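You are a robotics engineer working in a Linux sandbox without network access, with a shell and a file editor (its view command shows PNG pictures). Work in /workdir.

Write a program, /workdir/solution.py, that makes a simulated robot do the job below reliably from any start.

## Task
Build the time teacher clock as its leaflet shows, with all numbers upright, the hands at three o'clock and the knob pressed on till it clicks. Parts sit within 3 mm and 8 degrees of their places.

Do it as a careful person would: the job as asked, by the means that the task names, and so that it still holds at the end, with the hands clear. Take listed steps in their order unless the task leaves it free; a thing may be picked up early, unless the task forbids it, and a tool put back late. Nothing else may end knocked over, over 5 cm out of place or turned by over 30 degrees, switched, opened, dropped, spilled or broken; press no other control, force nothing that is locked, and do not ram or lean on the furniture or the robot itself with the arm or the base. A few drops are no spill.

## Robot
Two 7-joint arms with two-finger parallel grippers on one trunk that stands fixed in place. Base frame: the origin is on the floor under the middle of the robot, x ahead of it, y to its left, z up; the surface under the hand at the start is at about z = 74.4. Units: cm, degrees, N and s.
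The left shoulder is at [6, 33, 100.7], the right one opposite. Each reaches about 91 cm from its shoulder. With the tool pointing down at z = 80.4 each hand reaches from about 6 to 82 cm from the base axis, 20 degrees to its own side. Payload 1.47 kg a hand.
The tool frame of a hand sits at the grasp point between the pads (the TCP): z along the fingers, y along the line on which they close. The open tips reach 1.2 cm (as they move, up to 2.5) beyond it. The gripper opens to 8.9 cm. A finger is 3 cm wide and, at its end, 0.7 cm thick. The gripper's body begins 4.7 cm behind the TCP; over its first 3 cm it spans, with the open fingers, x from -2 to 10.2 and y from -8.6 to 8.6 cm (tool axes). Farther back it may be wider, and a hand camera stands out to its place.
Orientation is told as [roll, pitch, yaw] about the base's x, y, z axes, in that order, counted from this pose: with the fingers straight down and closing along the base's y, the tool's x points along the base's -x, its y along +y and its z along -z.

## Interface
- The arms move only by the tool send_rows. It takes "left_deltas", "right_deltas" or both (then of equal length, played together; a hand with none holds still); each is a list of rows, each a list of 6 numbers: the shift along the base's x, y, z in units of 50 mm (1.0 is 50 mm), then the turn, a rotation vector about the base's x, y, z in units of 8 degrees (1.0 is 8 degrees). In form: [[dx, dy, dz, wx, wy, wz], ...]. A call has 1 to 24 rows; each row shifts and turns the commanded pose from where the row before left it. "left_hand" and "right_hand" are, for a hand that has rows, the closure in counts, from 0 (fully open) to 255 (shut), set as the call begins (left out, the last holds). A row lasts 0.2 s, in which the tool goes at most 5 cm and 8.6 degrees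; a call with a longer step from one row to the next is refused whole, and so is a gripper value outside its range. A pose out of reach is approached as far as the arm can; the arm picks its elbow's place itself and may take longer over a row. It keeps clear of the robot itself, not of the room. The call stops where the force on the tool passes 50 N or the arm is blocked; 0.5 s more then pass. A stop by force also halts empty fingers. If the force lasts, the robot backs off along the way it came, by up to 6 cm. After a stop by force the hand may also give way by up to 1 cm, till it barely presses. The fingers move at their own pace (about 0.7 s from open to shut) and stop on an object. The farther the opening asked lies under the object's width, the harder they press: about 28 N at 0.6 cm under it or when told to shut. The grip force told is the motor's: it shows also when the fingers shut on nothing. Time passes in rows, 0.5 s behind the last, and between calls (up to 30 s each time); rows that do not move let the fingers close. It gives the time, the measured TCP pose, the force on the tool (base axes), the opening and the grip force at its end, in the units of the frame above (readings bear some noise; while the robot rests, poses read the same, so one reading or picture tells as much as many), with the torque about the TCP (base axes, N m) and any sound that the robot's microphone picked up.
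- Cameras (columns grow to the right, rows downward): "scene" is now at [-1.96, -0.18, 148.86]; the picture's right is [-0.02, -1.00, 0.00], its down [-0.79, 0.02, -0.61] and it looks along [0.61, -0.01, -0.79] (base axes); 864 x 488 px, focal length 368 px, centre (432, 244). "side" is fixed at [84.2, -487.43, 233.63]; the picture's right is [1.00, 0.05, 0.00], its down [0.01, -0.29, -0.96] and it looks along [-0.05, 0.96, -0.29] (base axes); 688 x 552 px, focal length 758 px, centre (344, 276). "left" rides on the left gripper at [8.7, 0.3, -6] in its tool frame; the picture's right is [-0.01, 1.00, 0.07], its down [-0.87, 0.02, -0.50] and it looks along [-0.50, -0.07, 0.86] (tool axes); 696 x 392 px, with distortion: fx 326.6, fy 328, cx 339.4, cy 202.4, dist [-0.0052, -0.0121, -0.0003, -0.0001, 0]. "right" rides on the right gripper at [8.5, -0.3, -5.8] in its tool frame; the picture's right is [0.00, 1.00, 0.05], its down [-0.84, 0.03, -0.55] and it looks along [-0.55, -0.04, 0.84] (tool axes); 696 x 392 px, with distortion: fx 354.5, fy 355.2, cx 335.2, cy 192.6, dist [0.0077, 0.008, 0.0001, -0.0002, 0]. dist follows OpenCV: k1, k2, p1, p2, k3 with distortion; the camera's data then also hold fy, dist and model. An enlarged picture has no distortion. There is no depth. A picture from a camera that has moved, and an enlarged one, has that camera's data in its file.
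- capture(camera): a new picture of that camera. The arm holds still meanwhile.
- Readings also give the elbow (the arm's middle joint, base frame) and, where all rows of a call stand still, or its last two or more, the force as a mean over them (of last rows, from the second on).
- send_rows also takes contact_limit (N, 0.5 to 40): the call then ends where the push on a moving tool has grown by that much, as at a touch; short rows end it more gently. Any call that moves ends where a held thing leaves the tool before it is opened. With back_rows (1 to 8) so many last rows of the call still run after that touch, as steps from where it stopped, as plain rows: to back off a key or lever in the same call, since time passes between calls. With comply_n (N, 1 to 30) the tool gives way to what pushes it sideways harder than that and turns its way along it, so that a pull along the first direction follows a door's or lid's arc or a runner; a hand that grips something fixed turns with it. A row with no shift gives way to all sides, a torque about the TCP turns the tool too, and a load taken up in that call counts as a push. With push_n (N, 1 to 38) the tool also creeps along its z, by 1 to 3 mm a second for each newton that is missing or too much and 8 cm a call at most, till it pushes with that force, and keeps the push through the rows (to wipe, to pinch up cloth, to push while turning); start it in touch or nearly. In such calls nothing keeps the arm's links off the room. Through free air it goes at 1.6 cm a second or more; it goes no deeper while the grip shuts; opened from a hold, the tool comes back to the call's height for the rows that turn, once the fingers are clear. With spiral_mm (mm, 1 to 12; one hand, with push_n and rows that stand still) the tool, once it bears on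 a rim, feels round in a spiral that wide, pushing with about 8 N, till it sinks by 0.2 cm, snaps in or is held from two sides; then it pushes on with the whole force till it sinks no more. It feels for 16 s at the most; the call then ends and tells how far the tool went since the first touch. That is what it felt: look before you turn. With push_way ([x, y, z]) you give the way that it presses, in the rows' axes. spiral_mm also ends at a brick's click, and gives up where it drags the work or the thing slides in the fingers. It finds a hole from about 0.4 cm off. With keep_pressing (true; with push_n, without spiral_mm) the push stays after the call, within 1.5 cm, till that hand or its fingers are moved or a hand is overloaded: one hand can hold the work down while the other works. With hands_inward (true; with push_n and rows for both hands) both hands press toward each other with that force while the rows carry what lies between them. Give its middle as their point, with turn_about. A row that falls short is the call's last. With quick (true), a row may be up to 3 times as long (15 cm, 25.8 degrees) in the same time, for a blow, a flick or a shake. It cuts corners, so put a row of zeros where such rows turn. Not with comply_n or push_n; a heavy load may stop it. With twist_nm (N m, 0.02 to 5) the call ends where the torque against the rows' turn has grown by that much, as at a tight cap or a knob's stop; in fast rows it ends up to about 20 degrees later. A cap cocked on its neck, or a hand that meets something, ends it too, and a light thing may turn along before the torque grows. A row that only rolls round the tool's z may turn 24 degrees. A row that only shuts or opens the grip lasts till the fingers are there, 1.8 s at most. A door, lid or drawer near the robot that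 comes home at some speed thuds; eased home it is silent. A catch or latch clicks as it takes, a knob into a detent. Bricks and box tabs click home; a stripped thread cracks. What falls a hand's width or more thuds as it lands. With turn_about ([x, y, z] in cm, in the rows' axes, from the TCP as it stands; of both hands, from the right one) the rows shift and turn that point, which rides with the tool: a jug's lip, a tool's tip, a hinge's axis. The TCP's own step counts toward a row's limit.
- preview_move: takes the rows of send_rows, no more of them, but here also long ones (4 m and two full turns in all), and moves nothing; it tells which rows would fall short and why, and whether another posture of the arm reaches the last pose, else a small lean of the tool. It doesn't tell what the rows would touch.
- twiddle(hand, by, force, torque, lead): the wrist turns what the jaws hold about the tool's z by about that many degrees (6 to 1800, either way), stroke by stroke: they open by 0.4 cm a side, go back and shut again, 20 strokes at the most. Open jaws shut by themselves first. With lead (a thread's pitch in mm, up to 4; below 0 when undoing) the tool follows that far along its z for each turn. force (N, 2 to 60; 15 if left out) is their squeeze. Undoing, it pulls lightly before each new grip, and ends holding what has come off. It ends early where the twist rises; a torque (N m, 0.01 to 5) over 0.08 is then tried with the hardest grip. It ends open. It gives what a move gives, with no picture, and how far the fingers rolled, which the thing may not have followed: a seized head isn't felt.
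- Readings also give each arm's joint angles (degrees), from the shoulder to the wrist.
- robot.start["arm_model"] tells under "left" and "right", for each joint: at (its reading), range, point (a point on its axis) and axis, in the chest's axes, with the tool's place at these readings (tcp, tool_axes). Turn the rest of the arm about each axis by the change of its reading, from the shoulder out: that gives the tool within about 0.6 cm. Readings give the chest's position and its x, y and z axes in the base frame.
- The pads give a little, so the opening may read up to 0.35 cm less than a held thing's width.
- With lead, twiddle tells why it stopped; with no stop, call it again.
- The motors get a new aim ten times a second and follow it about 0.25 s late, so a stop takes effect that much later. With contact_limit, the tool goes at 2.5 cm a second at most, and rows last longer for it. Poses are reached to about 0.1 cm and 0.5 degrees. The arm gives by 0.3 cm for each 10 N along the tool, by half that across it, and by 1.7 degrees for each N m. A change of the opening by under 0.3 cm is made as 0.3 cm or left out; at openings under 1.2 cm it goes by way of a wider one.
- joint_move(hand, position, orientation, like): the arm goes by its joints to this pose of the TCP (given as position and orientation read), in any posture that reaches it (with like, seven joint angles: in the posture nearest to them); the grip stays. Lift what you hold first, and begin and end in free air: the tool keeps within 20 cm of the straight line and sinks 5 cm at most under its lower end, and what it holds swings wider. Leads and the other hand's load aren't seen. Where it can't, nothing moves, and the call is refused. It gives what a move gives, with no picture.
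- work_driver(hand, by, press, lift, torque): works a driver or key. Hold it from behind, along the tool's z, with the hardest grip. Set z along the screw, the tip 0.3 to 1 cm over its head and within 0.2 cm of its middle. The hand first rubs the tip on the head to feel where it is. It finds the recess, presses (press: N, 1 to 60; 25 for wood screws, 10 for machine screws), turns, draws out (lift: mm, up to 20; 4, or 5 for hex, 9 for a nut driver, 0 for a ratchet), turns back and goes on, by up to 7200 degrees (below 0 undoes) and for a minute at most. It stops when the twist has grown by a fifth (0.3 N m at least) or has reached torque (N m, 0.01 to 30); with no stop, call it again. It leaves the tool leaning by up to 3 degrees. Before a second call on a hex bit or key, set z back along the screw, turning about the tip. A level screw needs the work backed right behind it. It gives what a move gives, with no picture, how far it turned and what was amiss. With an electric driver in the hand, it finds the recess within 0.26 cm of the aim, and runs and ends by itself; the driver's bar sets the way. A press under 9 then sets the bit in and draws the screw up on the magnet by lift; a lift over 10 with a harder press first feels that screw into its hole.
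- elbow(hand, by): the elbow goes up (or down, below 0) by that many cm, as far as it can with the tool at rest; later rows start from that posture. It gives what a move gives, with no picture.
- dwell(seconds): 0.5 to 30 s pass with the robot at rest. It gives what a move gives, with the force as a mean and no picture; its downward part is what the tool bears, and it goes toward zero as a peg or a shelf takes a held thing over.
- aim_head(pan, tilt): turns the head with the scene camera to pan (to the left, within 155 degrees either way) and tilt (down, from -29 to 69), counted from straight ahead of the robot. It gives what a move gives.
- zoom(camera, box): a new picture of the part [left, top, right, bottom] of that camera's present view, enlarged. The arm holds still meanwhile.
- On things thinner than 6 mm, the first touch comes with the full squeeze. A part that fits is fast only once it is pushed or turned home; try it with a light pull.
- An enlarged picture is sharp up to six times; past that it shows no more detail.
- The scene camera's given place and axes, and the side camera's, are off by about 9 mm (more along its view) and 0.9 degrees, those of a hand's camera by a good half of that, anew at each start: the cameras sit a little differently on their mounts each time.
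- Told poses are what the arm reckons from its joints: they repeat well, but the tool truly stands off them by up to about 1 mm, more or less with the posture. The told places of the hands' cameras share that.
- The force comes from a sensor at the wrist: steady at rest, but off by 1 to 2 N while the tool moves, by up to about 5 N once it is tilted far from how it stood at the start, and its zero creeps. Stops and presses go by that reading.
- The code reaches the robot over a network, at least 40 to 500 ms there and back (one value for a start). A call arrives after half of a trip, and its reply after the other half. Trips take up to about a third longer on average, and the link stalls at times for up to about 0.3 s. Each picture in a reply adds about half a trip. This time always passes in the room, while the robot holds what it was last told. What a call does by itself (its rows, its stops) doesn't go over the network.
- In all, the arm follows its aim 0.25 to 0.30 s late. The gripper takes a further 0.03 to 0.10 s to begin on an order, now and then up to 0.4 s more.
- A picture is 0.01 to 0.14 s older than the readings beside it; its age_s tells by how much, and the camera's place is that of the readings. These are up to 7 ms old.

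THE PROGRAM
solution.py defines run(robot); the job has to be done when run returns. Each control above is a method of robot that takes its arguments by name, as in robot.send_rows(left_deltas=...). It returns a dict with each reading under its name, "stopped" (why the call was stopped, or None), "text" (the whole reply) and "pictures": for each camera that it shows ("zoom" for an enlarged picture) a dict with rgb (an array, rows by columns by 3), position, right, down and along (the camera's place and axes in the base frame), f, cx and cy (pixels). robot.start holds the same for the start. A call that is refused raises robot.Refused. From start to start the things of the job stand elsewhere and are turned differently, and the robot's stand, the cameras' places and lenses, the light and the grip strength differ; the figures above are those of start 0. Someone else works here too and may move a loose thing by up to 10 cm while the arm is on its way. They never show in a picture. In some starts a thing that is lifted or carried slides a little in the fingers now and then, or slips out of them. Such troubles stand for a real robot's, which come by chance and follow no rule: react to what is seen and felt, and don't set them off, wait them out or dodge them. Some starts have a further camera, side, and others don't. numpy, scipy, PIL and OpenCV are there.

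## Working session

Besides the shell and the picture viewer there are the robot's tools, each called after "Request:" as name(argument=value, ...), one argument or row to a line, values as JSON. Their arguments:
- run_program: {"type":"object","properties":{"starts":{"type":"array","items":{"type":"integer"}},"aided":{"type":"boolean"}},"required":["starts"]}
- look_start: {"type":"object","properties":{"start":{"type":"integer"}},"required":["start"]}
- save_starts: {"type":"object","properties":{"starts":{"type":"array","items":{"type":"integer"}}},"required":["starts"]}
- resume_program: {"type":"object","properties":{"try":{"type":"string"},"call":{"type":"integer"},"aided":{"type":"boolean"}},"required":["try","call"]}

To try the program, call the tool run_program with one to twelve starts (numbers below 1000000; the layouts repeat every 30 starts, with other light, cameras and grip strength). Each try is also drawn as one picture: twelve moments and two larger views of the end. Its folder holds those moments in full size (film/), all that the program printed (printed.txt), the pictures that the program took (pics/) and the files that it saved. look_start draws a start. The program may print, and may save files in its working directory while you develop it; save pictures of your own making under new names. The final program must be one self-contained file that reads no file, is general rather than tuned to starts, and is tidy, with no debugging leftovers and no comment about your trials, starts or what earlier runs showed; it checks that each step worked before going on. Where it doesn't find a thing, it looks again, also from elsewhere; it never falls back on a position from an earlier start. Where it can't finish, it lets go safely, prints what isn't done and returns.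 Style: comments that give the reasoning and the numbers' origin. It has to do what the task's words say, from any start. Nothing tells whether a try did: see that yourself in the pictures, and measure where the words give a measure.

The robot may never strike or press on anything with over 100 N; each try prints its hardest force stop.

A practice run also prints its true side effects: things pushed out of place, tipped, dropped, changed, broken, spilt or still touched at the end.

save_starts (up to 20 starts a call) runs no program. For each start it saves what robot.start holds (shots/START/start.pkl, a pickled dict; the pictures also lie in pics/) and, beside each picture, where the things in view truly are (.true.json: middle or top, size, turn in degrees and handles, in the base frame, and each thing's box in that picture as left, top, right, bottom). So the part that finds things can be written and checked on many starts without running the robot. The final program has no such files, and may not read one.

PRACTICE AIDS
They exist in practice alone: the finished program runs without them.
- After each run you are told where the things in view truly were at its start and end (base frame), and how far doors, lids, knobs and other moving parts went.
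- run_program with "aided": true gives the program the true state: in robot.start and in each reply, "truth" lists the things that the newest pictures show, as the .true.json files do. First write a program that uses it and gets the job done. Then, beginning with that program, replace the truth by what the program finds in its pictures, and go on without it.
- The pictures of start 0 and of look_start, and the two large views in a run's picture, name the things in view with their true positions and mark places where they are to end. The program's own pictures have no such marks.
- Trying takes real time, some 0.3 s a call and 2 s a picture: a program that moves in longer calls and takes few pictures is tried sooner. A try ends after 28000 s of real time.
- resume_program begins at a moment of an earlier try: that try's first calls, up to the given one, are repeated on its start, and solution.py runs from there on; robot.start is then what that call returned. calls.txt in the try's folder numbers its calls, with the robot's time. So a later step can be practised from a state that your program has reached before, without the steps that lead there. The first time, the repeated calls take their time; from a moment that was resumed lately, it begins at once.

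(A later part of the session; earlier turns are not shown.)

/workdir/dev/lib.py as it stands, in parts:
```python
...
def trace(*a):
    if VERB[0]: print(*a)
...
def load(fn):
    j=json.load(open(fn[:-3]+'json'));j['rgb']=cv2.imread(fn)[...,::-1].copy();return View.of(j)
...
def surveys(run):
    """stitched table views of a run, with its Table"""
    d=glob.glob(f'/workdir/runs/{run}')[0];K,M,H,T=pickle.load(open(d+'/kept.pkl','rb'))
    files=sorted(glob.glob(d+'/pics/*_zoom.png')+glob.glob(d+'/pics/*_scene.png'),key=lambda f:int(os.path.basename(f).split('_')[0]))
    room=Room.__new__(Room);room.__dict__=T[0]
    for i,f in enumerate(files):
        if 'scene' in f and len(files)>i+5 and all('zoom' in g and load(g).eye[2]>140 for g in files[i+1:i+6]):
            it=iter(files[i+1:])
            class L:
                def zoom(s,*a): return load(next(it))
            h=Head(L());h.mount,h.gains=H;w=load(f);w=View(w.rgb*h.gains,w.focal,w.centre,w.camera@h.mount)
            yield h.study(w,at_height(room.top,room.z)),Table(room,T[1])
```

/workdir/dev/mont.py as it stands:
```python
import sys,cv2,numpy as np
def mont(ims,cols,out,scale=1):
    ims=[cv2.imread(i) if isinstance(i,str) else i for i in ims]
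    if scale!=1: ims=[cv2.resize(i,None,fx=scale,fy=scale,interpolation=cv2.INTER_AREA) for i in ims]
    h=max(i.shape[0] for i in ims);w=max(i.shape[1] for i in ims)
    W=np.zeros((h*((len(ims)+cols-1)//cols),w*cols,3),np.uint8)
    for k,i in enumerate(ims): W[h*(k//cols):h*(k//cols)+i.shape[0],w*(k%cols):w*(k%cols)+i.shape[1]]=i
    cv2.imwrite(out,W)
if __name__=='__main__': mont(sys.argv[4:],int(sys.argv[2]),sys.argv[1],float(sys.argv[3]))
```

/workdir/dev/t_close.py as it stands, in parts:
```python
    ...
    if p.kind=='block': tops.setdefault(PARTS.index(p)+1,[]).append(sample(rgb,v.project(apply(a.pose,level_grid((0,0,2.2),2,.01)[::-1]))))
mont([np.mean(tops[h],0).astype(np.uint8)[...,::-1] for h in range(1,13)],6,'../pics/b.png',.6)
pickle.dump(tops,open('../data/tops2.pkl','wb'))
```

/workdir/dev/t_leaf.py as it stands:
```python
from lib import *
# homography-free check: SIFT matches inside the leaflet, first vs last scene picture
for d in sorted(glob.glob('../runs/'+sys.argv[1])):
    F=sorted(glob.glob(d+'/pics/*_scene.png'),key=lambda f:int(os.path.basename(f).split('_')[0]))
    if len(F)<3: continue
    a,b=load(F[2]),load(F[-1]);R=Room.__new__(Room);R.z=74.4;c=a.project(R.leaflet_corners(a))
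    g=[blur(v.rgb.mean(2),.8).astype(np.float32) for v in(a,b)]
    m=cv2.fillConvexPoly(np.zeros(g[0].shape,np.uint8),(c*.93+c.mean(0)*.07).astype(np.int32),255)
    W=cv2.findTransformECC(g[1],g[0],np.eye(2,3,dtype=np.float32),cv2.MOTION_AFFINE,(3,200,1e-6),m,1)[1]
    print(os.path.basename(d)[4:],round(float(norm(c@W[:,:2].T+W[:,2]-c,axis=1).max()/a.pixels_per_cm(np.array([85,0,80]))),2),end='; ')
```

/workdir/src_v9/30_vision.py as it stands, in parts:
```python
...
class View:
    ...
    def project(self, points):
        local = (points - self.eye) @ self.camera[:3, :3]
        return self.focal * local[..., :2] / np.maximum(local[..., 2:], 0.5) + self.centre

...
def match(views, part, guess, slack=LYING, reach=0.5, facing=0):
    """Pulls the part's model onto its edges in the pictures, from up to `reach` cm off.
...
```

View /workdir/pics/b.png

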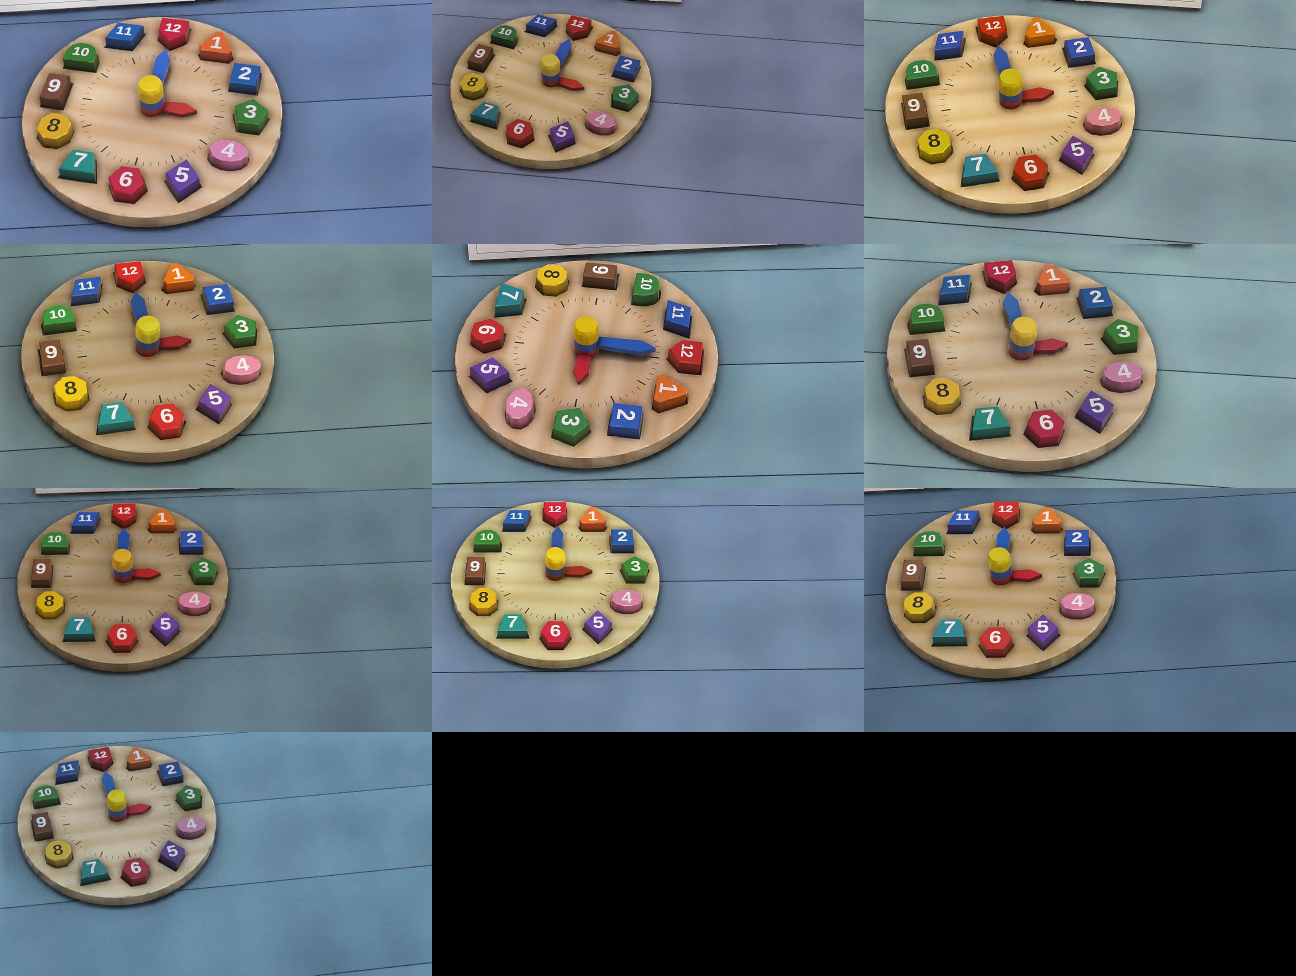

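```bash
cd /workdir/dev; cat > t_rec.py <<'E'
from lib import *
ims=[]
for d in sorted(glob.glob('../runs/'+sys.argv[1])):
    C=[l.split() for l in open(d+'/calls.txt') if l[0].isdigit()]
    cap=[int(c[0]) for c in C if c[3]=='capture']
    F=sorted(glob.glob(d+'/pics/*_scene.png'),key=lambda f:int(os.path.basename(f).split('_')[0]))[-len(cap):]
    for i in range(4,len(cap)-1,2):
        print(d.split('start')[1],cap[i],' '.join(f"{c[3][0]}{float(c[1])-float(b[1]):.1f}" for b,c in zip(C[cap[i]-15:cap[i]-1],C[cap[i]-14:cap[i]])))
        v=load(F[i]);c=v.project(np.array([58,0,75.])).astype(int)
        a,b=cv2.imread(F[i-1]),cv2.imread(F[i])
        im=np.hstack([cv2.resize(x[c[1]-60:c[1]+85,c[0]-185:c[0]+185],None,fx=1.5,fy=1.5,interpolation=cv2.INTER_CUBIC) for x in (a,b)])
        cv2.putText(im,d.split('start')[1]+f' #{cap[i]}',(5,18),0,.6,(0,255,255),2);ims.append(im)
cv2.imwrite('../pics/b.png',np.vstack(ims))
E
python3 t_rec.py '039*'
```

```text
16203 402 j3.1 d1.1 z0.1 s1.8 s1.8 s2.9 s0.8 s1.5 s1.1 s2.2 s2.5 s0.8 j2.1 c0.1
17404 83 s2.0 s1.5 s0.9 s2.3 j0.9 s2.2 j1.0 s2.2 j1.0 s2.1 j1.1 s1.9 j2.4 c0.1
17404 442 j1.8 d1.0 z0.1 s1.8 s1.8 s2.3 s0.8 s1.8 s1.0 s2.2 s1.3 s1.0 j2.4 c0.0
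17404 491 j3.9 d1.0 z0.1 s1.8 s1.7 s2.8 s0.7 s1.5 s1.2 s2.4 s1.4 s1.0 j2.8 c0.0
18606 388 j2.4 d1.3 z0.3 s2.2 s2.0 s2.9 s1.0 s2.0 s1.3 s2.5 s2.5 s1.2 j2.3 c0.3
21009 198 j2.3 d1.3 z0.2 s2.1 s2.2 s1.3 s1.2 s2.4 s2.4 s2.6 j1.2 s2.2 j3.5 c0.2
24613 341 j5.0 j2.9 d1.5 z0.3 s2.1 s2.0 s3.0 s1.0 s1.7 s1.2 s2.6 s1.2 j2.7 c0.3
25814 163 j5.0 d1.1 z0.1 s1.9 s2.0 s1.6 s1.1 s2.3 s2.2 s2.3 j1.0 s2.1 j5.2 c0.1
```

View /workdir/pics/b.png

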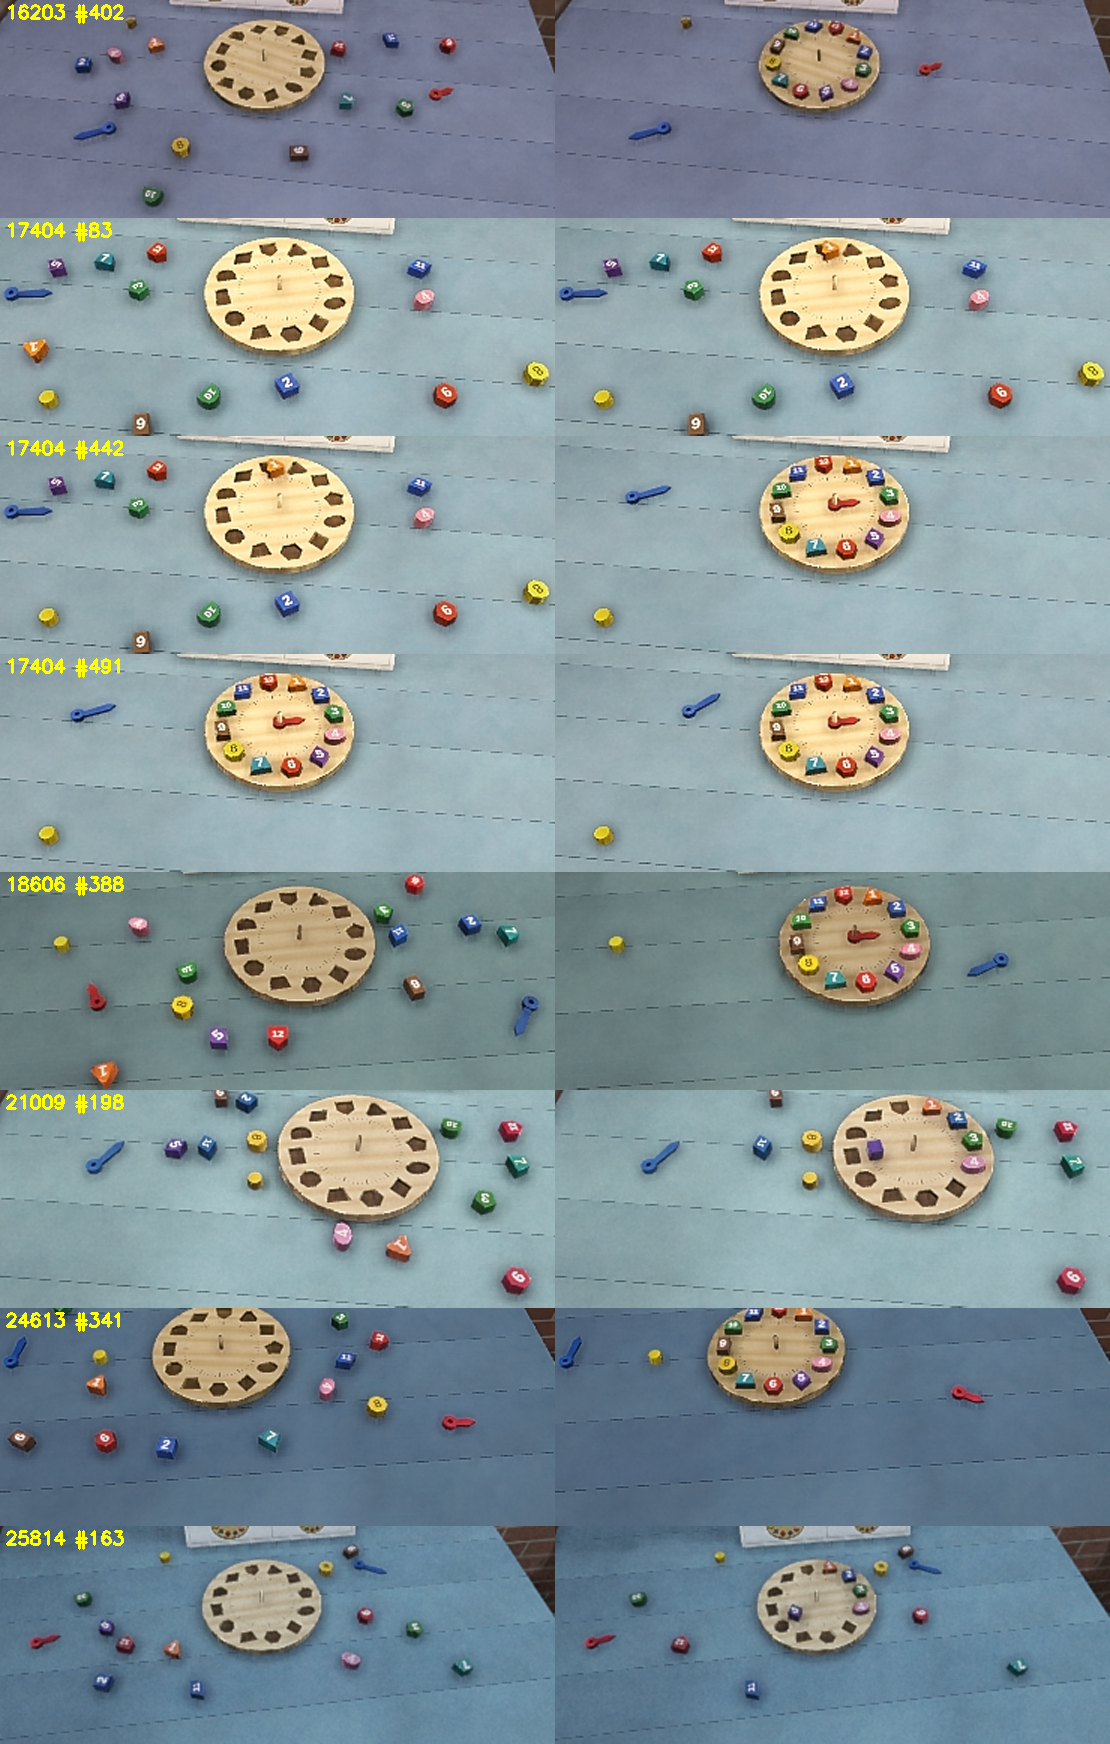

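```bash
cd /workdir; python3 - <<'E'
import glob,re,collections
tot=collections.Counter();dr=collections.Counter();sl=collections.defaultdict(list)
for d in sorted(glob.glob('runs/0*_start*/trace.txt')):
    n=int(d[5:8])
    if n<17 or n in(23,24): continue
    part=None;out=[];t0=0;t=0
    for l in open(d):
        if re.match(r'(number|short|long|centre)',l): part=l.split()[0];name=l.split()[1]
        m=re.search(r' t (\d+\.\d)',l)
        if m: t=float(m[1])
        if l.startswith('  grip'): tot[part]+=1;t0=t;f=l.split()[-1]
        if l.startswith('      #') and 'left the tool' in l: dr[part]+=1;out.append(f'{part[0]}{name if part=="number" else ""}@{t-t0:.0f}s/{f}N')
        if l.startswith('  jaws') and n>=19:
            sl[part].append(float(l.split('[')[1].strip(' ]\n').split()[2]))
    if out: print(d[5:-10],*out)
print(tot,dr)
import numpy as np
for p,v in sl.items(): print(p,len(v),np.percentile(v,(0,2,5,10,25,50,90)).round(2))
E
grep -v "dwell\|zoom" runs/036_start58/trace.txt | grep -B7 "^TROUBLE" | tail -8 | cut -c1-170
```

```text
017_start0 n3@11s/27.4N
017_start2 n6@3s/27.9N
017_start8 s@1s/20.7N
018_start10 n6@4s/26.9N n9@4s/27.0N
018_start12 n4@8s/20.4N n9@4s/21.5N
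018_start13 n12@14s/22.4N
018_start3 n11@3s/21.7N
019_start19 c@3s/16.7N
019_start3 n1@8s/20.8N n10@4s/22.0N
021_start19 n1@1s/21.4N c@4s/15.9N
021_start30 n6@1s/27.0N n6@5s/27.8N
021_start32 n8@5s/24.5N
021_start35 n1@1s/18.1N
021_start38 n6@4s/27.3N s@2s/27.0N
022_start32 n9@1s/24.5N
022_start35 l@6s/18.6N
029_start48 n6@15s/27.6N
029_start63 s@1s/27.0N
034_start58 n3@15s/27.2N
036_start58 n4@2s/27.2N n9@8s/27.4N s@9s/27.2N
Counter({'number': 735, 'long': 66, 'short': 58, 'centre': 57, None: 19}) Counter({'number': 21, 'short': 4, 'centre': 2, 'long': 1})
number 469 [-0.73 -0.29 -0.21 -0.12 -0.06 -0.02  0.04]
short 38 [-0.14 -0.12 -0.1  -0.09 -0.05 -0.03  0.02]
long 40 [-0.13 -0.12 -0.12 -0.11 -0.07 -0.02  0.  ]
centre 37 [-0.25 -0.23 -0.2  -0.19 -0.16 -0.13 -0.03]
      # 418 send l 1 {'left_hand': 209} t 589.8 [46.67, 44.98, 75.87] [0.1, 0.0, -51.4] q [-14  15  -2 139   1  26 111] el [ 18  36 128] F [0.5, -0.5, -0.1] gap 2.41 27.2
  grip 2.41 2.4 27.2
      # 419 send l 2 {} t 590.8 [46.62, 44.97, 79.07] [0.0, 0.0, -51.4] q [-14  10  -2 138   1  32 112] el [ 16  36 129] F [0.4, -0.2, 0.2] gap 2.41 27.7 
      # 420 send l 8 {} t 593.1 [52.98, 39.5, 79.05] [0.0, 0.5, -91.2] q [-12  17   5 128  -3  35  84] el [ 19  36 127] F [0.8, -0.1, 0.3] gap 2.41 27.9 
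      # 421 send l 8 {} t 595.4 [58.16, 32.41, 79.07] [-0.2, 0.4, -130.5] q [-11  25  12 116  -9  40  56] el [ 23  35 125] F [0.6, -0.4, 0.0] gap 2.41 27.5 
      # 422 join l 0 {} t 596.5 [58.16, 32.54, 79.11] [-0.3, 0.4, -130.4] q [  1  24   0 116   0  40  50] el [ 23  33 125] F [1.0, 0.0, -0.1] gap 2.41 27.0 
      # 423 send l 8 {} t 599.0 [61.79, 24.14, 80.25] [-0.1, 0.1, -170.4] q [  2  30   8 105  -6  45  23] el [ 25  32 124] F [0.5, -0.7, 0.5] gap 1.33 0.2 ['stopped in ro
TROUBLE the left arm was stopped in row 8 (left hand): the held thing left the tool; the commanded pose is now the measured one 
```

```bash
cd /workdir; cmp solution.py data/final_v9.py
```

```text
(no output)
```

Request:
run_program(
  starts=[30015,33016,36019,39020,42022,45023,48025,51026,54027,57029],
)

```text
start 30015: the program ran to its end; ended at 803 s after 560 calls; force stops 0; side effects: none; picture: runs/040_start30015/film.png
truly, at the start (base frame, cm): wooden clock face middle [56.2, -5.2, 75.6], turned -90.0 degrees; number one block middle [47.5, 28.2, 74.1], turned 41.0 degrees; number two block middle [44.2, -38.6, 74.1], turned -132.0 degrees; number three block middle [60.7, -23.6, 74.1], turned -116.0 degrees; number four block middle [56.8, 19.6, 74.1], turned -172.0 degrees; number five block middle [70.6, 15.6, 74.1], turned 116.0 degrees; number six block middle [65.1, 35.1, 74.1], turned 88.0 degrees; number seven block middle [51.7, -37.8, 74.1], turned -160.0 degrees; number eight block middle [55.3, 30.3, 74.1], turned 103.0 degrees; number nine block middle [79.5, 24.5, 74.1], turned 78.0 degrees; number ten block middle [63.8, -34.9, 74.1], turned -47.0 degrees; number eleven block middle [53.2, 13.4, 74.1], turned -28.0 degrees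; number twelve block middle [39.7, -27.6, 74.1], turned 144.0 degrees; short clock hand middle [34.2, 3.7, 73.5], turned 81.0 degrees; long clock hand middle [68.0, -54.0, 73.5], turned -59.0 degrees; centre knob middle [85.4, -33.2, 74.0], turned 1.0 degrees
truly, at the end (base frame, cm): wooden clock face middle [56.3, -5.2, 75.6], turned -90.0 degrees; number one block middle [65.0, -10.2, 75.3], turned -91.0 degrees; number two block middle [61.1, -13.7, 75.3], turned -91.0 degrees; number three block middle [56.4, -15.0, 75.3], turned -90.0 degrees; number four block middle [51.4, -13.7, 75.3], turned -91.0 degrees; number five block middle [47.8, -10.1, 75.3], turned -90.0 degrees; number six block middle [46.5, -5.1, 75.3], turned -90.0 degrees; number seven block middle [47.8, -0.2, 75.3], turned -90.0 degrees; number eight block middle [51.4, 3.3, 75.3], turned -90.0 degrees; number nine block middle [56.4, 4.6, 75.3], turned -90.0 degrees; number ten block middle [61.3, 3.2, 75.3], turned -90.0 degrees; number eleven block middle [64.8, -0.3, 75.3], turned -90.0 degrees; number twelve block middle [65.9, -5.3, 75.3], turned -90.0 degrees; short clock hand middle [56.3, -6.9, 75.5], turned -179.0 degrees; long clock hand middle [59.0, -5.2, 76.5], turned -90.0 degrees; centre knob middle [56.3, -5.2, 78.0], turned -116.0 degrees
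The clock is built: all parts are seen in their places and the knob has clicked.

start 33016: the program ran to its end; ended at 677 s after 448 calls; force stops 0; side effects: none; picture: runs/040_start33016/film.png
truly, at the start (base frame, cm): wooden clock face middle [40.0, -10.4, 76.0], turned -169.0 degrees; number one block middle [70.8, 29.0, 74.5], turned -122.0 degrees; number two block middle [39.3, -38.2, 74.5], turned -148.0 degrees; number three block middle [67.4, -14.6, 74.5], turned -11.0 degrees; number four block middle [69.4, 9.3, 74.5], turned 20.0 degrees; number five block middle [49.7, -45.9, 74.5], turned 61.0 degrees; number six block middle [47.8, -25.9, 74.5], turned -142.0 degrees; number seven block middle [61.6, -30.9, 74.5], turned -170.0 degrees; number eight block middle [59.4, 20.7, 74.5], turned -26.0 degrees; number nine block middle [70.2, -24.1, 74.5], turned 149.0 degrees; number ten block middle [76.1, 15.8, 74.5], turned 65.0 degrees; number eleven block middle [45.0, 16.5, 74.5], turned -144.0 degrees; number twelve block middle [64.9, 21.2, 74.5], turned -161.0 degrees; short clock hand middle [50.9, 24.9, 73.9], turned -142.0 degrees; long clock hand middle [53.4, -37.9, 73.9], turned 144.0 degrees; centre knob middle [37.0, 19.5, 74.3], turned -54.0 degrees
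truly, at the end (base frame, cm): wooden clock face middle [40.0, -10.4, 76.0], turned -169.0 degrees; number one block middle [37.0, -20.0, 75.7], turned -169.0 degrees; number two block middle [32.7, -16.9, 75.7], turned -168.0 degrees; number three block middle [30.4, -12.5, 75.7], turned -169.0 degrees; number four block middle [30.7, -7.3, 75.7], turned -169.0 degrees; number five block middle [33.6, -3.0, 75.7], turned -169.0 degrees; number six block middle [38.1, -0.8, 75.7], turned -169.0 degrees; number seven block middle [43.1, -1.1, 75.7], turned -169.0 degrees; number eight block middle [47.4, -3.9, 75.7], turned -169.0 degrees; number nine block middle [49.6, -8.4, 75.7], turned -169.0 degrees; number ten block middle [49.4, -13.6, 75.7], turned -168.0 degrees; number eleven block middle [46.6, -17.8, 75.7], turned -169.0 degrees; number twelve block middle [42.0, -19.8, 75.7], turned -168.0 degrees; short clock hand middle [38.4, -10.8, 75.9], turned 102.0 degrees; long clock hand middle [40.6, -13.1, 76.8], turned -168.0 degrees; centre knob middle [40.0, -10.4, 78.4], turned 112.0 degrees
The clock is built: all parts are seen in their places and the knob has clicked.

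start 36019: the program ran to its end; ended at 978 s after 586 calls; force stops 0; side effects: none; picture: runs/040_start36019/film.png
truly, at the start (base frame, cm): wooden clock face middle [66.2, 4.5, 77.3], turned 78.0 degrees; number one block middle [42.4, -5.1, 75.8], turned 51.0 degrees; number two block middle [76.5, -26.6, 75.8], turned -80.0 degrees; number three block middle [70.1, -27.6, 75.8], turned 3.0 degrees; number four block middle [48.4, -16.5, 75.8], turned 1.0 degrees; number five block middle [66.7, 41.2, 75.8], turned -120.0 degrees; number six block middle [72.4, -17.4, 75.8], turned 98.0 degrees; number seven block middle [54.3, 32.5, 75.8], turned -176.0 degrees; number eight block middle [70.6, 36.6, 75.8], turned 125.0 degrees; number nine block middle [53.0, 26.6, 75.8], turned -6.0 degrees; number ten block middle [47.5, -37.2, 75.8], turned 139.0 degrees; number eleven block middle [75.7, 28.8, 75.8], turned -16.0 degrees; number twelve block middle [46.0, 34.3, 75.8], turned 38.0 degrees; short clock hand middle [57.3, -14.6, 75.2], turned 11.0 degrees; long clock hand middle [40.9, 14.1, 75.2], turned 61.0 degrees; centre knob middle [65.0, -39.9, 75.6], turned 54.0 degrees
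truly, at the end (base frame, cm): wooden clock face middle [66.2, 4.5, 77.3], turned 78.0 degrees; number one block middle [58.8, 11.1, 77.0], turned 77.0 degrees; number two block middle [63.2, 13.8, 77.0], turned 78.0 degrees; number three block middle [68.1, 14.1, 77.0], turned 78.0 degrees; number four block middle [72.9, 11.7, 77.0], turned 78.0 degrees; number five block middle [75.6, 7.4, 77.0], turned 78.0 degrees; number six block middle [75.8, 2.4, 77.0], turned 78.0 degrees; number seven block middle [73.4, -2.1, 77.0], turned 78.0 degrees; number eight block middle [69.3, -4.9, 77.0], turned 78.0 degrees; number nine block middle [64.2, -5.1, 77.0], turned 78.0 degrees; number ten block middle [59.6, -2.8, 77.0], turned 78.0 degrees; number eleven block middle [56.9, 1.4, 77.0], turned 78.0 degrees; number twelve block middle [56.9, 6.5, 77.0], turned 78.0 degrees; short clock hand middle [66.6, 6.2, 77.2], turned -12.0 degrees; long clock hand middle [63.5, 5.0, 78.2], turned 79.0 degrees; centre knob middle [66.2, 4.5, 79.7], turned 140.0 degrees
The clock is built: all parts are seen in their places and the knob has clicked.

start 39020: the program ran to its end; ended at 672 s after 462 calls; force stops 0; side effects: none; picture: runs/040_start39020/film.png
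truly, at the start (base frame, cm): wooden clock face middle [64.0, -4.0, 77.1], turned -81.0 degrees; number one block middle [65.2, 28.1, 75.6], turned 84.0 degrees; number two block middle [71.7, -33.5, 75.6], turned -144.0 degrees; number three block middle [78.6, -27.2, 75.6], turned 118.0 degrees; number four block middle [58.6, -32.3, 75.6], turned -93.0 degrees; number five block middle [60.9, 12.2, 75.6], turned 52.0 degrees; number six block middle [56.7, 24.0, 75.6], turned -22.0 degrees; number seven block middle [47.2, -28.5, 75.6], turned -107.0 degrees; number eight block middle [70.7, 14.0, 75.6], turned -58.0 degrees; number nine block middle [42.9, 2.9, 75.6], turned -6.0 degrees; number ten block middle [70.5, -26.5, 75.6], turned -56.0 degrees; number eleven block middle [77.2, -41.1, 75.6], turned 6.0 degrees; number twelve block middle [74.3, 27.0, 75.6], turned -37.0 degrees; short clock hand middle [48.8, 30.1, 75.0], turned 32.0 degrees; long clock hand middle [48.7, -35.8, 75.0], turned 125.0 degrees; centre knob middle [39.1, 25.0, 75.5], turned -82.0 degrees
truly, at the end (base frame, cm): wooden clock face middle [64.0, -4.0, 77.1], turned -81.0 degrees; number one block middle [73.3, -7.6, 76.8], turned -82.0 degrees; number two block middle [70.1, -11.6, 76.8], turned -82.0 degrees; number three block middle [65.6, -13.7, 76.8], turned -82.0 degrees; number four block middle [60.4, -13.1, 76.8], turned -81.0 degrees; number five block middle [56.3, -10.2, 76.8], turned -81.0 degrees; number six block middle [54.2, -5.5, 76.8], turned -81.0 degrees; number seven block middle [54.9, -0.4, 76.8], turned -82.0 degrees; number eight block middle [57.8, 3.7, 76.8], turned -81.0 degrees; number nine block middle [62.5, 5.6, 76.8], turned -81.0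 degrees; number ten block middle [67.6, 5.2, 76.8], turned -81.0 degrees; number eleven block middle [71.7, 2.1, 76.8], turned -81.0 degrees; number twelve block middle [73.4, -2.6, 76.8], turned -82.0 degrees; short clock hand middle [64.2, -5.7, 77.0], turned -171.0 degrees; long clock hand middle [66.7, -3.5, 78.0], turned -80.0 degrees; centre knob middle [64.0, -4.0, 79.5], turned -169.0 degrees
The clock is built: all parts are seen in their places and the knob has clicked.

start 42022: the program ran to its end; ended at 777 s after 448 calls; force stops 0; side effects: none; picture: runs/040_start42022/film.png
truly, at the start (base frame, cm): wooden clock face middle [51.7, -0.4, 76.9], turned 60.0 degrees; number one block middle [58.1, -31.1, 75.4], turned 21.0 degrees; number two block middle [51.4, 28.1, 75.4], turned 42.0 degrees; number three block middle [80.1, 32.5, 75.4], turned 72.0 degrees; number four block middle [73.8, 4.0, 75.4], turned -88.0 degrees; number five block middle [74.2, -39.7, 75.4], turned 16.0 degrees; number six block middle [50.5, 19.9, 75.4], turned -177.0 degrees; number seven block middle [69.6, 18.1, 75.4], turned -101.0 degrees; number eight block middle [64.1, -24.9, 75.4], turned -24.0 degrees; number nine block middle [45.5, 36.0, 75.4], turned 77.0 degrees; number ten block middle [75.5, -15.4, 75.4], turned 98.0 degrees; number eleven block middle [39.6, 21.7, 75.4], turned 151.0 degrees; number twelve block middle [70.5, -30.6, 75.4], turned -79.0 degrees; short clock hand middle [33.2, -22.8, 74.8], turned -21.0 degrees; long clock hand middle [62.2, 21.2, 74.8], turned 40.0 degrees; centre knob middle [55.8, -43.3, 75.2], turned -11.0 degrees
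truly, at the end (base frame, cm): wooden clock face middle [51.7, -0.4, 76.9], turned 60.0 degrees; number one block middle [46.6, 8.2, 76.6], turned 60.0 degrees; number two block middle [51.8, 9.4, 76.6], turned 60.0 degrees; number three block middle [56.5, 8.2, 76.6], turned 60.0 degrees; number four block middle [60.2, 4.6, 76.6], turned 60.0 degrees; number five block middle [61.6, -0.3, 76.6], turned 60.0 degrees; number six block middle [60.3, -5.3, 76.6], turned 60.0 degrees; number seven block middle [56.7, -8.8, 76.6], turned 60.0 degrees; number eight block middle [51.8, -10.1, 76.6], turned 60.0 degrees; number nine block middle [46.9, -8.9, 76.6], turned 61.0 degrees; number ten block middle [43.2, -5.3, 76.6], turned 60.0 degrees; number eleven block middle [42.0, -0.5, 76.6], turned 60.0 degrees; number twelve block middle [43.4, 4.4, 76.6], turned 60.0 degrees; short clock hand middle [52.7, 1.1, 76.8], turned -31.0 degrees; long clock hand middle [49.3, 0.9, 77.7], turned 61.0 degrees; centre knob middle [51.7, -0.4, 79.3], turned -31.0 degrees
The clock is built: all parts are seen in their places and the knob has clicked.

start 45023: the program ran to its end; ended at 681 s after 445 calls; force stops 0; side effects: none; picture: runs/040_start45023/film.png
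truly, at the start (base frame, cm): wooden clock face middle [48.2, -7.9, 76.0], turned -6.0 degrees; number one block middle [49.0, 12.4, 74.5], turned 119.0 degrees; number two block middle [60.6, -48.6, 74.5], turned 106.0 degrees; number three block middle [63.3, 8.4, 74.5], turned 133.0 degrees; number four block middle [64.7, -31.7, 74.5], turned -35.0 degrees; number five block middle [46.0, -31.0, 74.5], turned -49.0 degrees; number six block middle [40.0, 31.7, 74.5], turned -136.0 degrees; number seven block middle [59.0, -33.8, 74.5], turned -8.0 degrees; number eight block middle [48.7, 18.2, 74.5], turned -84.0 degrees; number nine block middle [66.5, -5.8, 74.5], turned 60.0 degrees; number ten block middle [67.9, 19.7, 74.5], turned 159.0 degrees; number eleven block middle [81.9, -26.3, 74.5], turned -41.0 degrees; number twelve block middle [32.6, -23.7, 74.5], turned -146.0 degrees; short clock hand middle [71.0, -21.7, 73.9], turned -58.0 degrees; long clock hand middle [57.5, 33.6, 73.9], turned -85.0 degrees; centre knob middle [58.2, 13.6, 74.3], turned -104.0 degrees
truly, at the end (base frame, cm): wooden clock face middle [48.2, -7.9, 76.0], turned -6.0 degrees; number one block middle [54.0, 0.3, 75.7], turned -6.0 degrees; number two block middle [57.1, -3.8, 75.7], turned -6.0 degrees; number three block middle [57.9, -8.8, 75.7], turned -6.0 degrees; number four block middle [56.1, -13.6, 75.7], turned -5.0 degrees; number five block middle [52.2, -16.8, 75.7], turned -6.0 degrees; number six block middle [47.2, -17.6, 75.7], turned -6.0 degrees; number seven block middle [42.4, -15.8, 75.7], turned -5.0 degrees; number eight block middle [39.2, -11.9, 75.7], turned -6.0 degrees; number nine block middle [38.4, -6.9, 75.7], turned -5.0 degrees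; number ten block middle [40.3, -2.2, 75.7], turned -6.0 degrees; number eleven block middle [44.2, 1.1, 75.7], turned -5.0 degrees; number twelve block middle [49.1, 1.6, 75.7], turned -6.0 degrees; short clock hand middle [49.8, -8.0, 75.9], turned -96.0 degrees; long clock hand middle [48.5, -5.1, 76.8], turned -6.0 degrees; centre knob middle [48.2, -7.9, 78.4], turned -121.0 degrees
The clock is built: all parts are seen in their places and the knob has clicked.

start 48025: the program ran to its end; ended at 1095 s after 573 calls; force stops 0; side effects: none; picture: runs/040_start48025/film.png
truly, at the start (base frame, cm): wooden clock face middle [63.7, -3.3, 76.2], turned 15.0 degrees; number one block middle [67.6, 27.6, 74.7], turned -4.0 degrees; number two block middle [42.1, -15.8, 74.7], turned 115.0 degrees; number three block middle [66.5, 20.5, 74.7], turned 9.0 degrees; number four block middle [69.3, -24.2, 74.7], turned -48.0 degrees; number five block middle [58.2, 35.7, 74.7], turned -146.0 degrees; number six block middle [69.1, -47.7, 74.7], turned 103.0 degrees; number seven block middle [48.7, -26.0, 74.7], turned 178.0 degrees; number eight block middle [69.4, 13.5, 74.7], turned -146.0 degrees; number nine block middle [84.1, -28.5, 74.7], turned 169.0 degrees; number ten block middle [77.6, 32.1, 74.7], turned -135.0 degrees; number eleven block middle [43.6, 30.0, 74.7], turned 158.0 degrees; number twelve block middle [57.1, 13.5, 74.7], turned -145.0 degrees; short clock hand middle [50.1, 14.6, 74.1], turned -62.0 degrees; long clock hand middle [53.9, -36.3, 74.1], turned -53.0 degrees; centre knob middle [74.4, -27.7, 74.5], turned 24.0 degrees
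truly, at the end (base frame, cm): wooden clock face middle [63.7, -3.3, 76.2], turned 15.0 degrees; number one block middle [66.2, 6.5, 75.9], turned 16.0 degrees; number two block middle [70.6, 3.6, 75.9], turned 16.0 degrees; number three block middle [73.2, -0.6, 75.9], turned 16.0 degrees; number four block middle [73.3, -5.7, 75.9], turned 16.0 degrees; number five block middle [70.8, -10.2, 75.9], turned 16.0 degrees; number six block middle [66.4, -12.7, 75.9], turned 16.0 degrees; number seven block middle [61.4, -12.8, 75.9], turned 16.0 degrees; number eight block middle [56.9, -10.3, 75.9], turned 15.0 degrees; number nine block middle [54.4, -5.9, 75.9], turned 15.0 degrees; number ten block middle [54.3, -0.8, 75.9], turned 15.0 degrees; number eleven block middle [56.8, 3.5, 75.9], turned 15.0 degrees; number twelve block middle [61.2, 6.0, 75.9], turned 16.0 degrees; short clock hand middle [65.4, -2.9, 76.1], turned -75.0 degrees; long clock hand middle [63.0, -0.6, 77.0], turned 15.0 degrees; centre knob middle [63.7, -3.3, 78.6], turned 11.0 degrees
The clock is built: all parts are seen in their places and the knob has clicked.

start 51026: the program ran to its end; ended at 1132 s after 663 calls; force stops 0; side effects: none; picture: runs/040_start51026/film.png
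truly, at the start (base frame, cm): wooden clock face middle [68.1, -11.1, 76.6], turned -72.0 degrees; number one block middle [81.1, 12.3, 75.1], turned -131.0 degrees; number two block middle [62.7, -40.5, 75.1], turned 146.0 degrees; number three block middle [75.1, 18.6, 75.1], turned 83.0 degrees; number four block middle [70.6, 36.1, 75.1], turned 129.0 degrees; number five block middle [56.5, -47.2, 75.1], turned 50.0 degrees; number six block middle [38.9, -13.1, 75.1], turned 128.0 degrees; number seven block middle [58.7, -33.4, 75.1], turned -134.0 degrees; number eight block middle [43.2, 19.9, 75.1], turned 171.0 degrees; number nine block middle [56.8, 14.0, 75.1], turned -51.0 degrees; number ten block middle [82.5, 18.3, 75.1], turned 41.0 degrees; number eleven block middle [46.3, -42.7, 75.1], turned -112.0 degrees; number twelve block middle [81.4, 31.6, 75.1], turned 129.0 degrees; short clock hand middle [38.7, -18.6, 74.5], turned 71.0 degrees; long clock hand middle [65.3, 26.0, 74.5], turned -96.0 degrees; centre knob middle [53.4, -32.5, 75.0], turned -179.0 degrees
truly, at the end (base frame, cm): wooden clock face middle [68.1, -11.1, 76.6], turned -72.0 degrees; number one block middle [78.0, -13.1, 76.3], turned -72.0 degrees; number two block middle [75.4, -17.6, 76.3], turned -72.0 degrees; number three block middle [71.3, -20.4, 76.3], turned -73.0 degrees; number four block middle [66.1, -20.7, 76.3], turned -72.0 degrees; number five block middle [61.6, -18.3, 76.3], turned -72.0 degrees; number six block middle [58.8, -14.1, 76.3], turned -72.0 degrees; number seven block middle [58.6, -9.0, 76.3], turned -72.0 degrees; number eight block middle [61.0, -4.5, 76.3], turned -73.0 degrees; number nine block middle [65.1, -1.7, 76.3],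 turned -72.0 degrees; number ten block middle [70.2, -1.5, 76.3], turned -72.0 degrees; number eleven block middle [74.7, -3.8, 76.3], turned -72.0 degrees; number twelve block middle [77.3, -8.2, 76.3], turned -72.0 degrees; short clock hand middle [68.7, -12.7, 76.5], turned -163.0 degrees; long clock hand middle [70.8, -10.3, 77.5], turned -73.0 degrees; centre knob middle [68.1, -11.1, 79.1], turned 79.0 degrees
The clock is built: all parts are seen in their places and the knob has clicked.

start 54027: the program ran to its end; ended at 890 s after 486 calls; force stops 0; side effects: none; picture: runs/040_start54027/film.png
truly, at the start (base frame, cm): wooden clock face middle [71.4, 7.9, 77.1], turned -109.0 degrees; number one block middle [80.7, 27.5, 75.6], turned 104.0 degrees; number two block middle [37.1, 19.2, 75.6], turned -109.0 degrees; number three block middle [69.5, -37.6, 75.6], turned -24.0 degrees; number four block middle [78.1, -11.8, 75.6], turned -172.0 degrees; number five block middle [68.8, 49.9, 75.6], turned -31.0 degrees; number six block middle [45.1, -2.7, 75.6], turned -100.0 degrees; number seven block middle [59.2, -15.6, 75.6], turned -88.0 degrees; number eight block middle [72.6, 24.1, 75.6], turned 143.0 degrees; number nine block middle [63.4, 30.0, 75.6], turned -123.0 degrees; number ten block middle [59.9, 46.4, 75.6], turned 40.0 degrees; number eleven block middle [47.2, 5.1, 75.6], turned 65.0 degrees; number twelve block middle [59.9, 24.5, 75.6], turned 135.0 degrees; short clock hand middle [50.3, -22.8, 75.0], turned 47.0 degrees; long clock hand middle [49.8, 33.2, 75.0], turned 128.0 degrees; centre knob middle [67.4, -33.7, 75.4], turned -44.0 degrees
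truly, at the end (base frame, cm): wooden clock face middle [71.4, 7.9, 77.1], turned -109.0 degrees; number one block middle [78.1, 0.4, 76.8], turned -109.0 degrees; number two block middle [73.4, -1.8, 76.8], turned -109.0 degrees; number three block middle [68.5, -1.5, 76.8], turned -108.0 degrees; number four block middle [64.1, 1.4, 76.8], turned -109.0 degrees; number five block middle [61.9, 6.0, 76.8], turned -109.0 degrees; number six block middle [62.2, 11.0, 76.8], turned -109.0 degrees; number seven block middle [65.0, 15.3, 76.8], turned -109.0 degrees; number eight block middle [69.5, 17.5, 76.8], turned -109.0 degrees; number nine block middle [74.7, 17.2, 76.8], turned -109.0 degrees; number ten block middle [78.9, 14.3, 76.8], turned -109.0 degrees; number eleven block middle [81.1, 9.7, 76.8], turned -109.0 degrees; number twelve block middle [80.5, 4.9, 76.8], turned -109.0 degrees; short clock hand middle [70.9, 6.2, 77.0], turned 161.0 degrees; long clock hand middle [74.1, 7.0, 77.9], turned -109.0 degrees; centre knob middle [71.5, 7.9, 79.5], turned 118.0 degrees
The clock is built: all parts are seen in their places and the knob has clicked.

start 57029: the program ran to its end; ended at 932 s after 540 calls; force stops 0; side effects: none; picture: runs/040_start57029/film.png
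truly, at the start (base frame, cm): wooden clock face middle [66.6, 11.1, 76.1], turned -70.0 degrees; number one block middle [76.4, 29.7, 74.6], turned -56.0 degrees; number two block middle [74.2, -29.9, 74.6], turned 164.0 degrees; number three block middle [45.6, 9.4, 74.6], turned -1.0 degrees; number four block middle [75.3, 36.7, 74.6], turned -120.0 degrees; number five block middle [68.6, 39.4, 74.6], turned -46.0 degrees; number six block middle [67.2, 32.9, 74.6], turned -78.0 degrees; number seven block middle [49.4, -16.4, 74.6], turned 85.0 degrees; number eight block middle [48.3, -4.3, 74.6], turned 18.0 degrees; number nine block middle [63.7, -6.3, 74.6], turned 80.0 degrees; number ten block middle [82.5, 28.0, 74.6], turned -174.0 degrees; number eleven block middle [38.6, -0.8, 74.6], turned 76.0 degrees; number twelve block middle [73.1, -19.1, 74.6], turned 142.0 degrees; short clock hand middle [65.8, 47.5, 74.0], turned 103.0 degrees; long clock hand middle [58.5, -18.1, 74.0], turned 38.0 degrees; centre knob middle [86.7, 36.6, 74.4], turned 20.0 degrees
truly, at the end (base frame, cm): wooden clock face middle [66.6, 11.1, 76.1], turned -70.0 degrees; number one block middle [76.5, 9.5, 75.8], turned -70.0 degrees; number two block middle [74.2, 4.8, 75.8], turned -70.0 degrees; number three block middle [70.1, 1.9, 75.8], turned -70.0 degrees; number four block middle [64.9, 1.4, 75.8], turned -70.0 degrees; number five block middle [60.3, 3.5, 75.8], turned -70.0 degrees; number six block middle [57.4, 7.8, 75.8], turned -71.0 degrees; number seven block middle [57.0, 12.8, 75.8], turned -70.0 degrees; number eight block middle [59.2, 17.5, 75.8], turned -70.0 degrees; number nine block middle [63.4, 20.3, 75.8], turned -70.0 degrees;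 number ten block middle [68.4, 20.8, 75.8], turned -70.0 degrees; number eleven block middle [73.0, 18.5, 75.8], turned -70.0 degrees; number twelve block middle [75.7, 14.4, 75.8], turned -70.0 degrees; short clock hand middle [67.2, 9.4, 76.0], turned -160.0 degrees; long clock hand middle [69.2, 12.0, 77.0], turned -71.0 degrees; centre knob middle [66.6, 11.1, 78.5], turned -68.0 degrees
The clock is built: all parts are seen in their places and the knob has clicked.
```

```bash
cd /workdir; cmp solution.py data/final_v9.py && echo same; cd dev; python3 t_leaf.py '040*'; echo; sed -i 's/fx=1.5,fy=1.5/fx=1.3,fy=1.3/' t_rec.py; python3 t_rec.py '040*'
```

```text
same
start30015 0.02; start33016 0.02; start36019 0.02; start39020 0.02; start42022 0.01; start45023 0.01; start48025 0.01; start51026 0.01; start54027 0.01; start57029 0.02; 
30015 73 z0.1 s6.0 j3.3 d1.1 z0.1 s1.8 s2.0 s1.1 s1.0 s1.2 d1.1 z0.1 j3.9 c0.1
30015 421 s1.6 j4.1 d1.1 z0.1 s1.9 s1.8 s3.1 s0.9 s1.0 s1.0 s1.8 s1.0 j2.8 c0.1
30015 501 j5.3 s0.8 d1.1 z0.1 s1.5 j3.2 s2.4 s1.0 s0.8 s0.9 s1.0 s1.6 j4.0 c0.0
36019 377 j3.0 j2.2 d1.2 z0.2 s2.1 s1.9 s3.1 s1.0 s1.1 s1.2 s0.8 s1.0 j2.1 c0.2
48025 320 z0.4 s1.7 j5.8 j6.6 d1.4 z0.5 s2.4 s2.3 s1.9 s1.3 s2.6 s1.2 j5.8 c0.4
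51026 234 s1.4 d1.2 z0.3 s1.5 j2.1 d1.2 z0.2 s2.1 s2.2 s1.9 s1.3 s1.2 j5.2 c0.3
51026 351 s1.4 j3.8 j5.2 d1.3 z0.2 s2.5 s2.1 s1.7 s1.2 s2.6 j1.4 s1.0 j4.2 c0.2
54027 184 s1.5 j2.9 j2.6 d1.4 z0.3 s2.3 s2.4 s1.3 s1.3 s1.6 d1.4 z0.3 j3.1 c0.4
57029 402 z0.2 s1.9 j3.8 d1.3 z0.4 s2.2 s2.0 s3.1 s1.0 s1.7 s1.5 s1.2 j3.6 c0.3
57029 425 j2.2 d1.2 z0.3 s2.2 s2.0 s2.8 s1.1 s1.8 s1.2 s3.2 s1.4 s1.1 j2.4 c0.3
```

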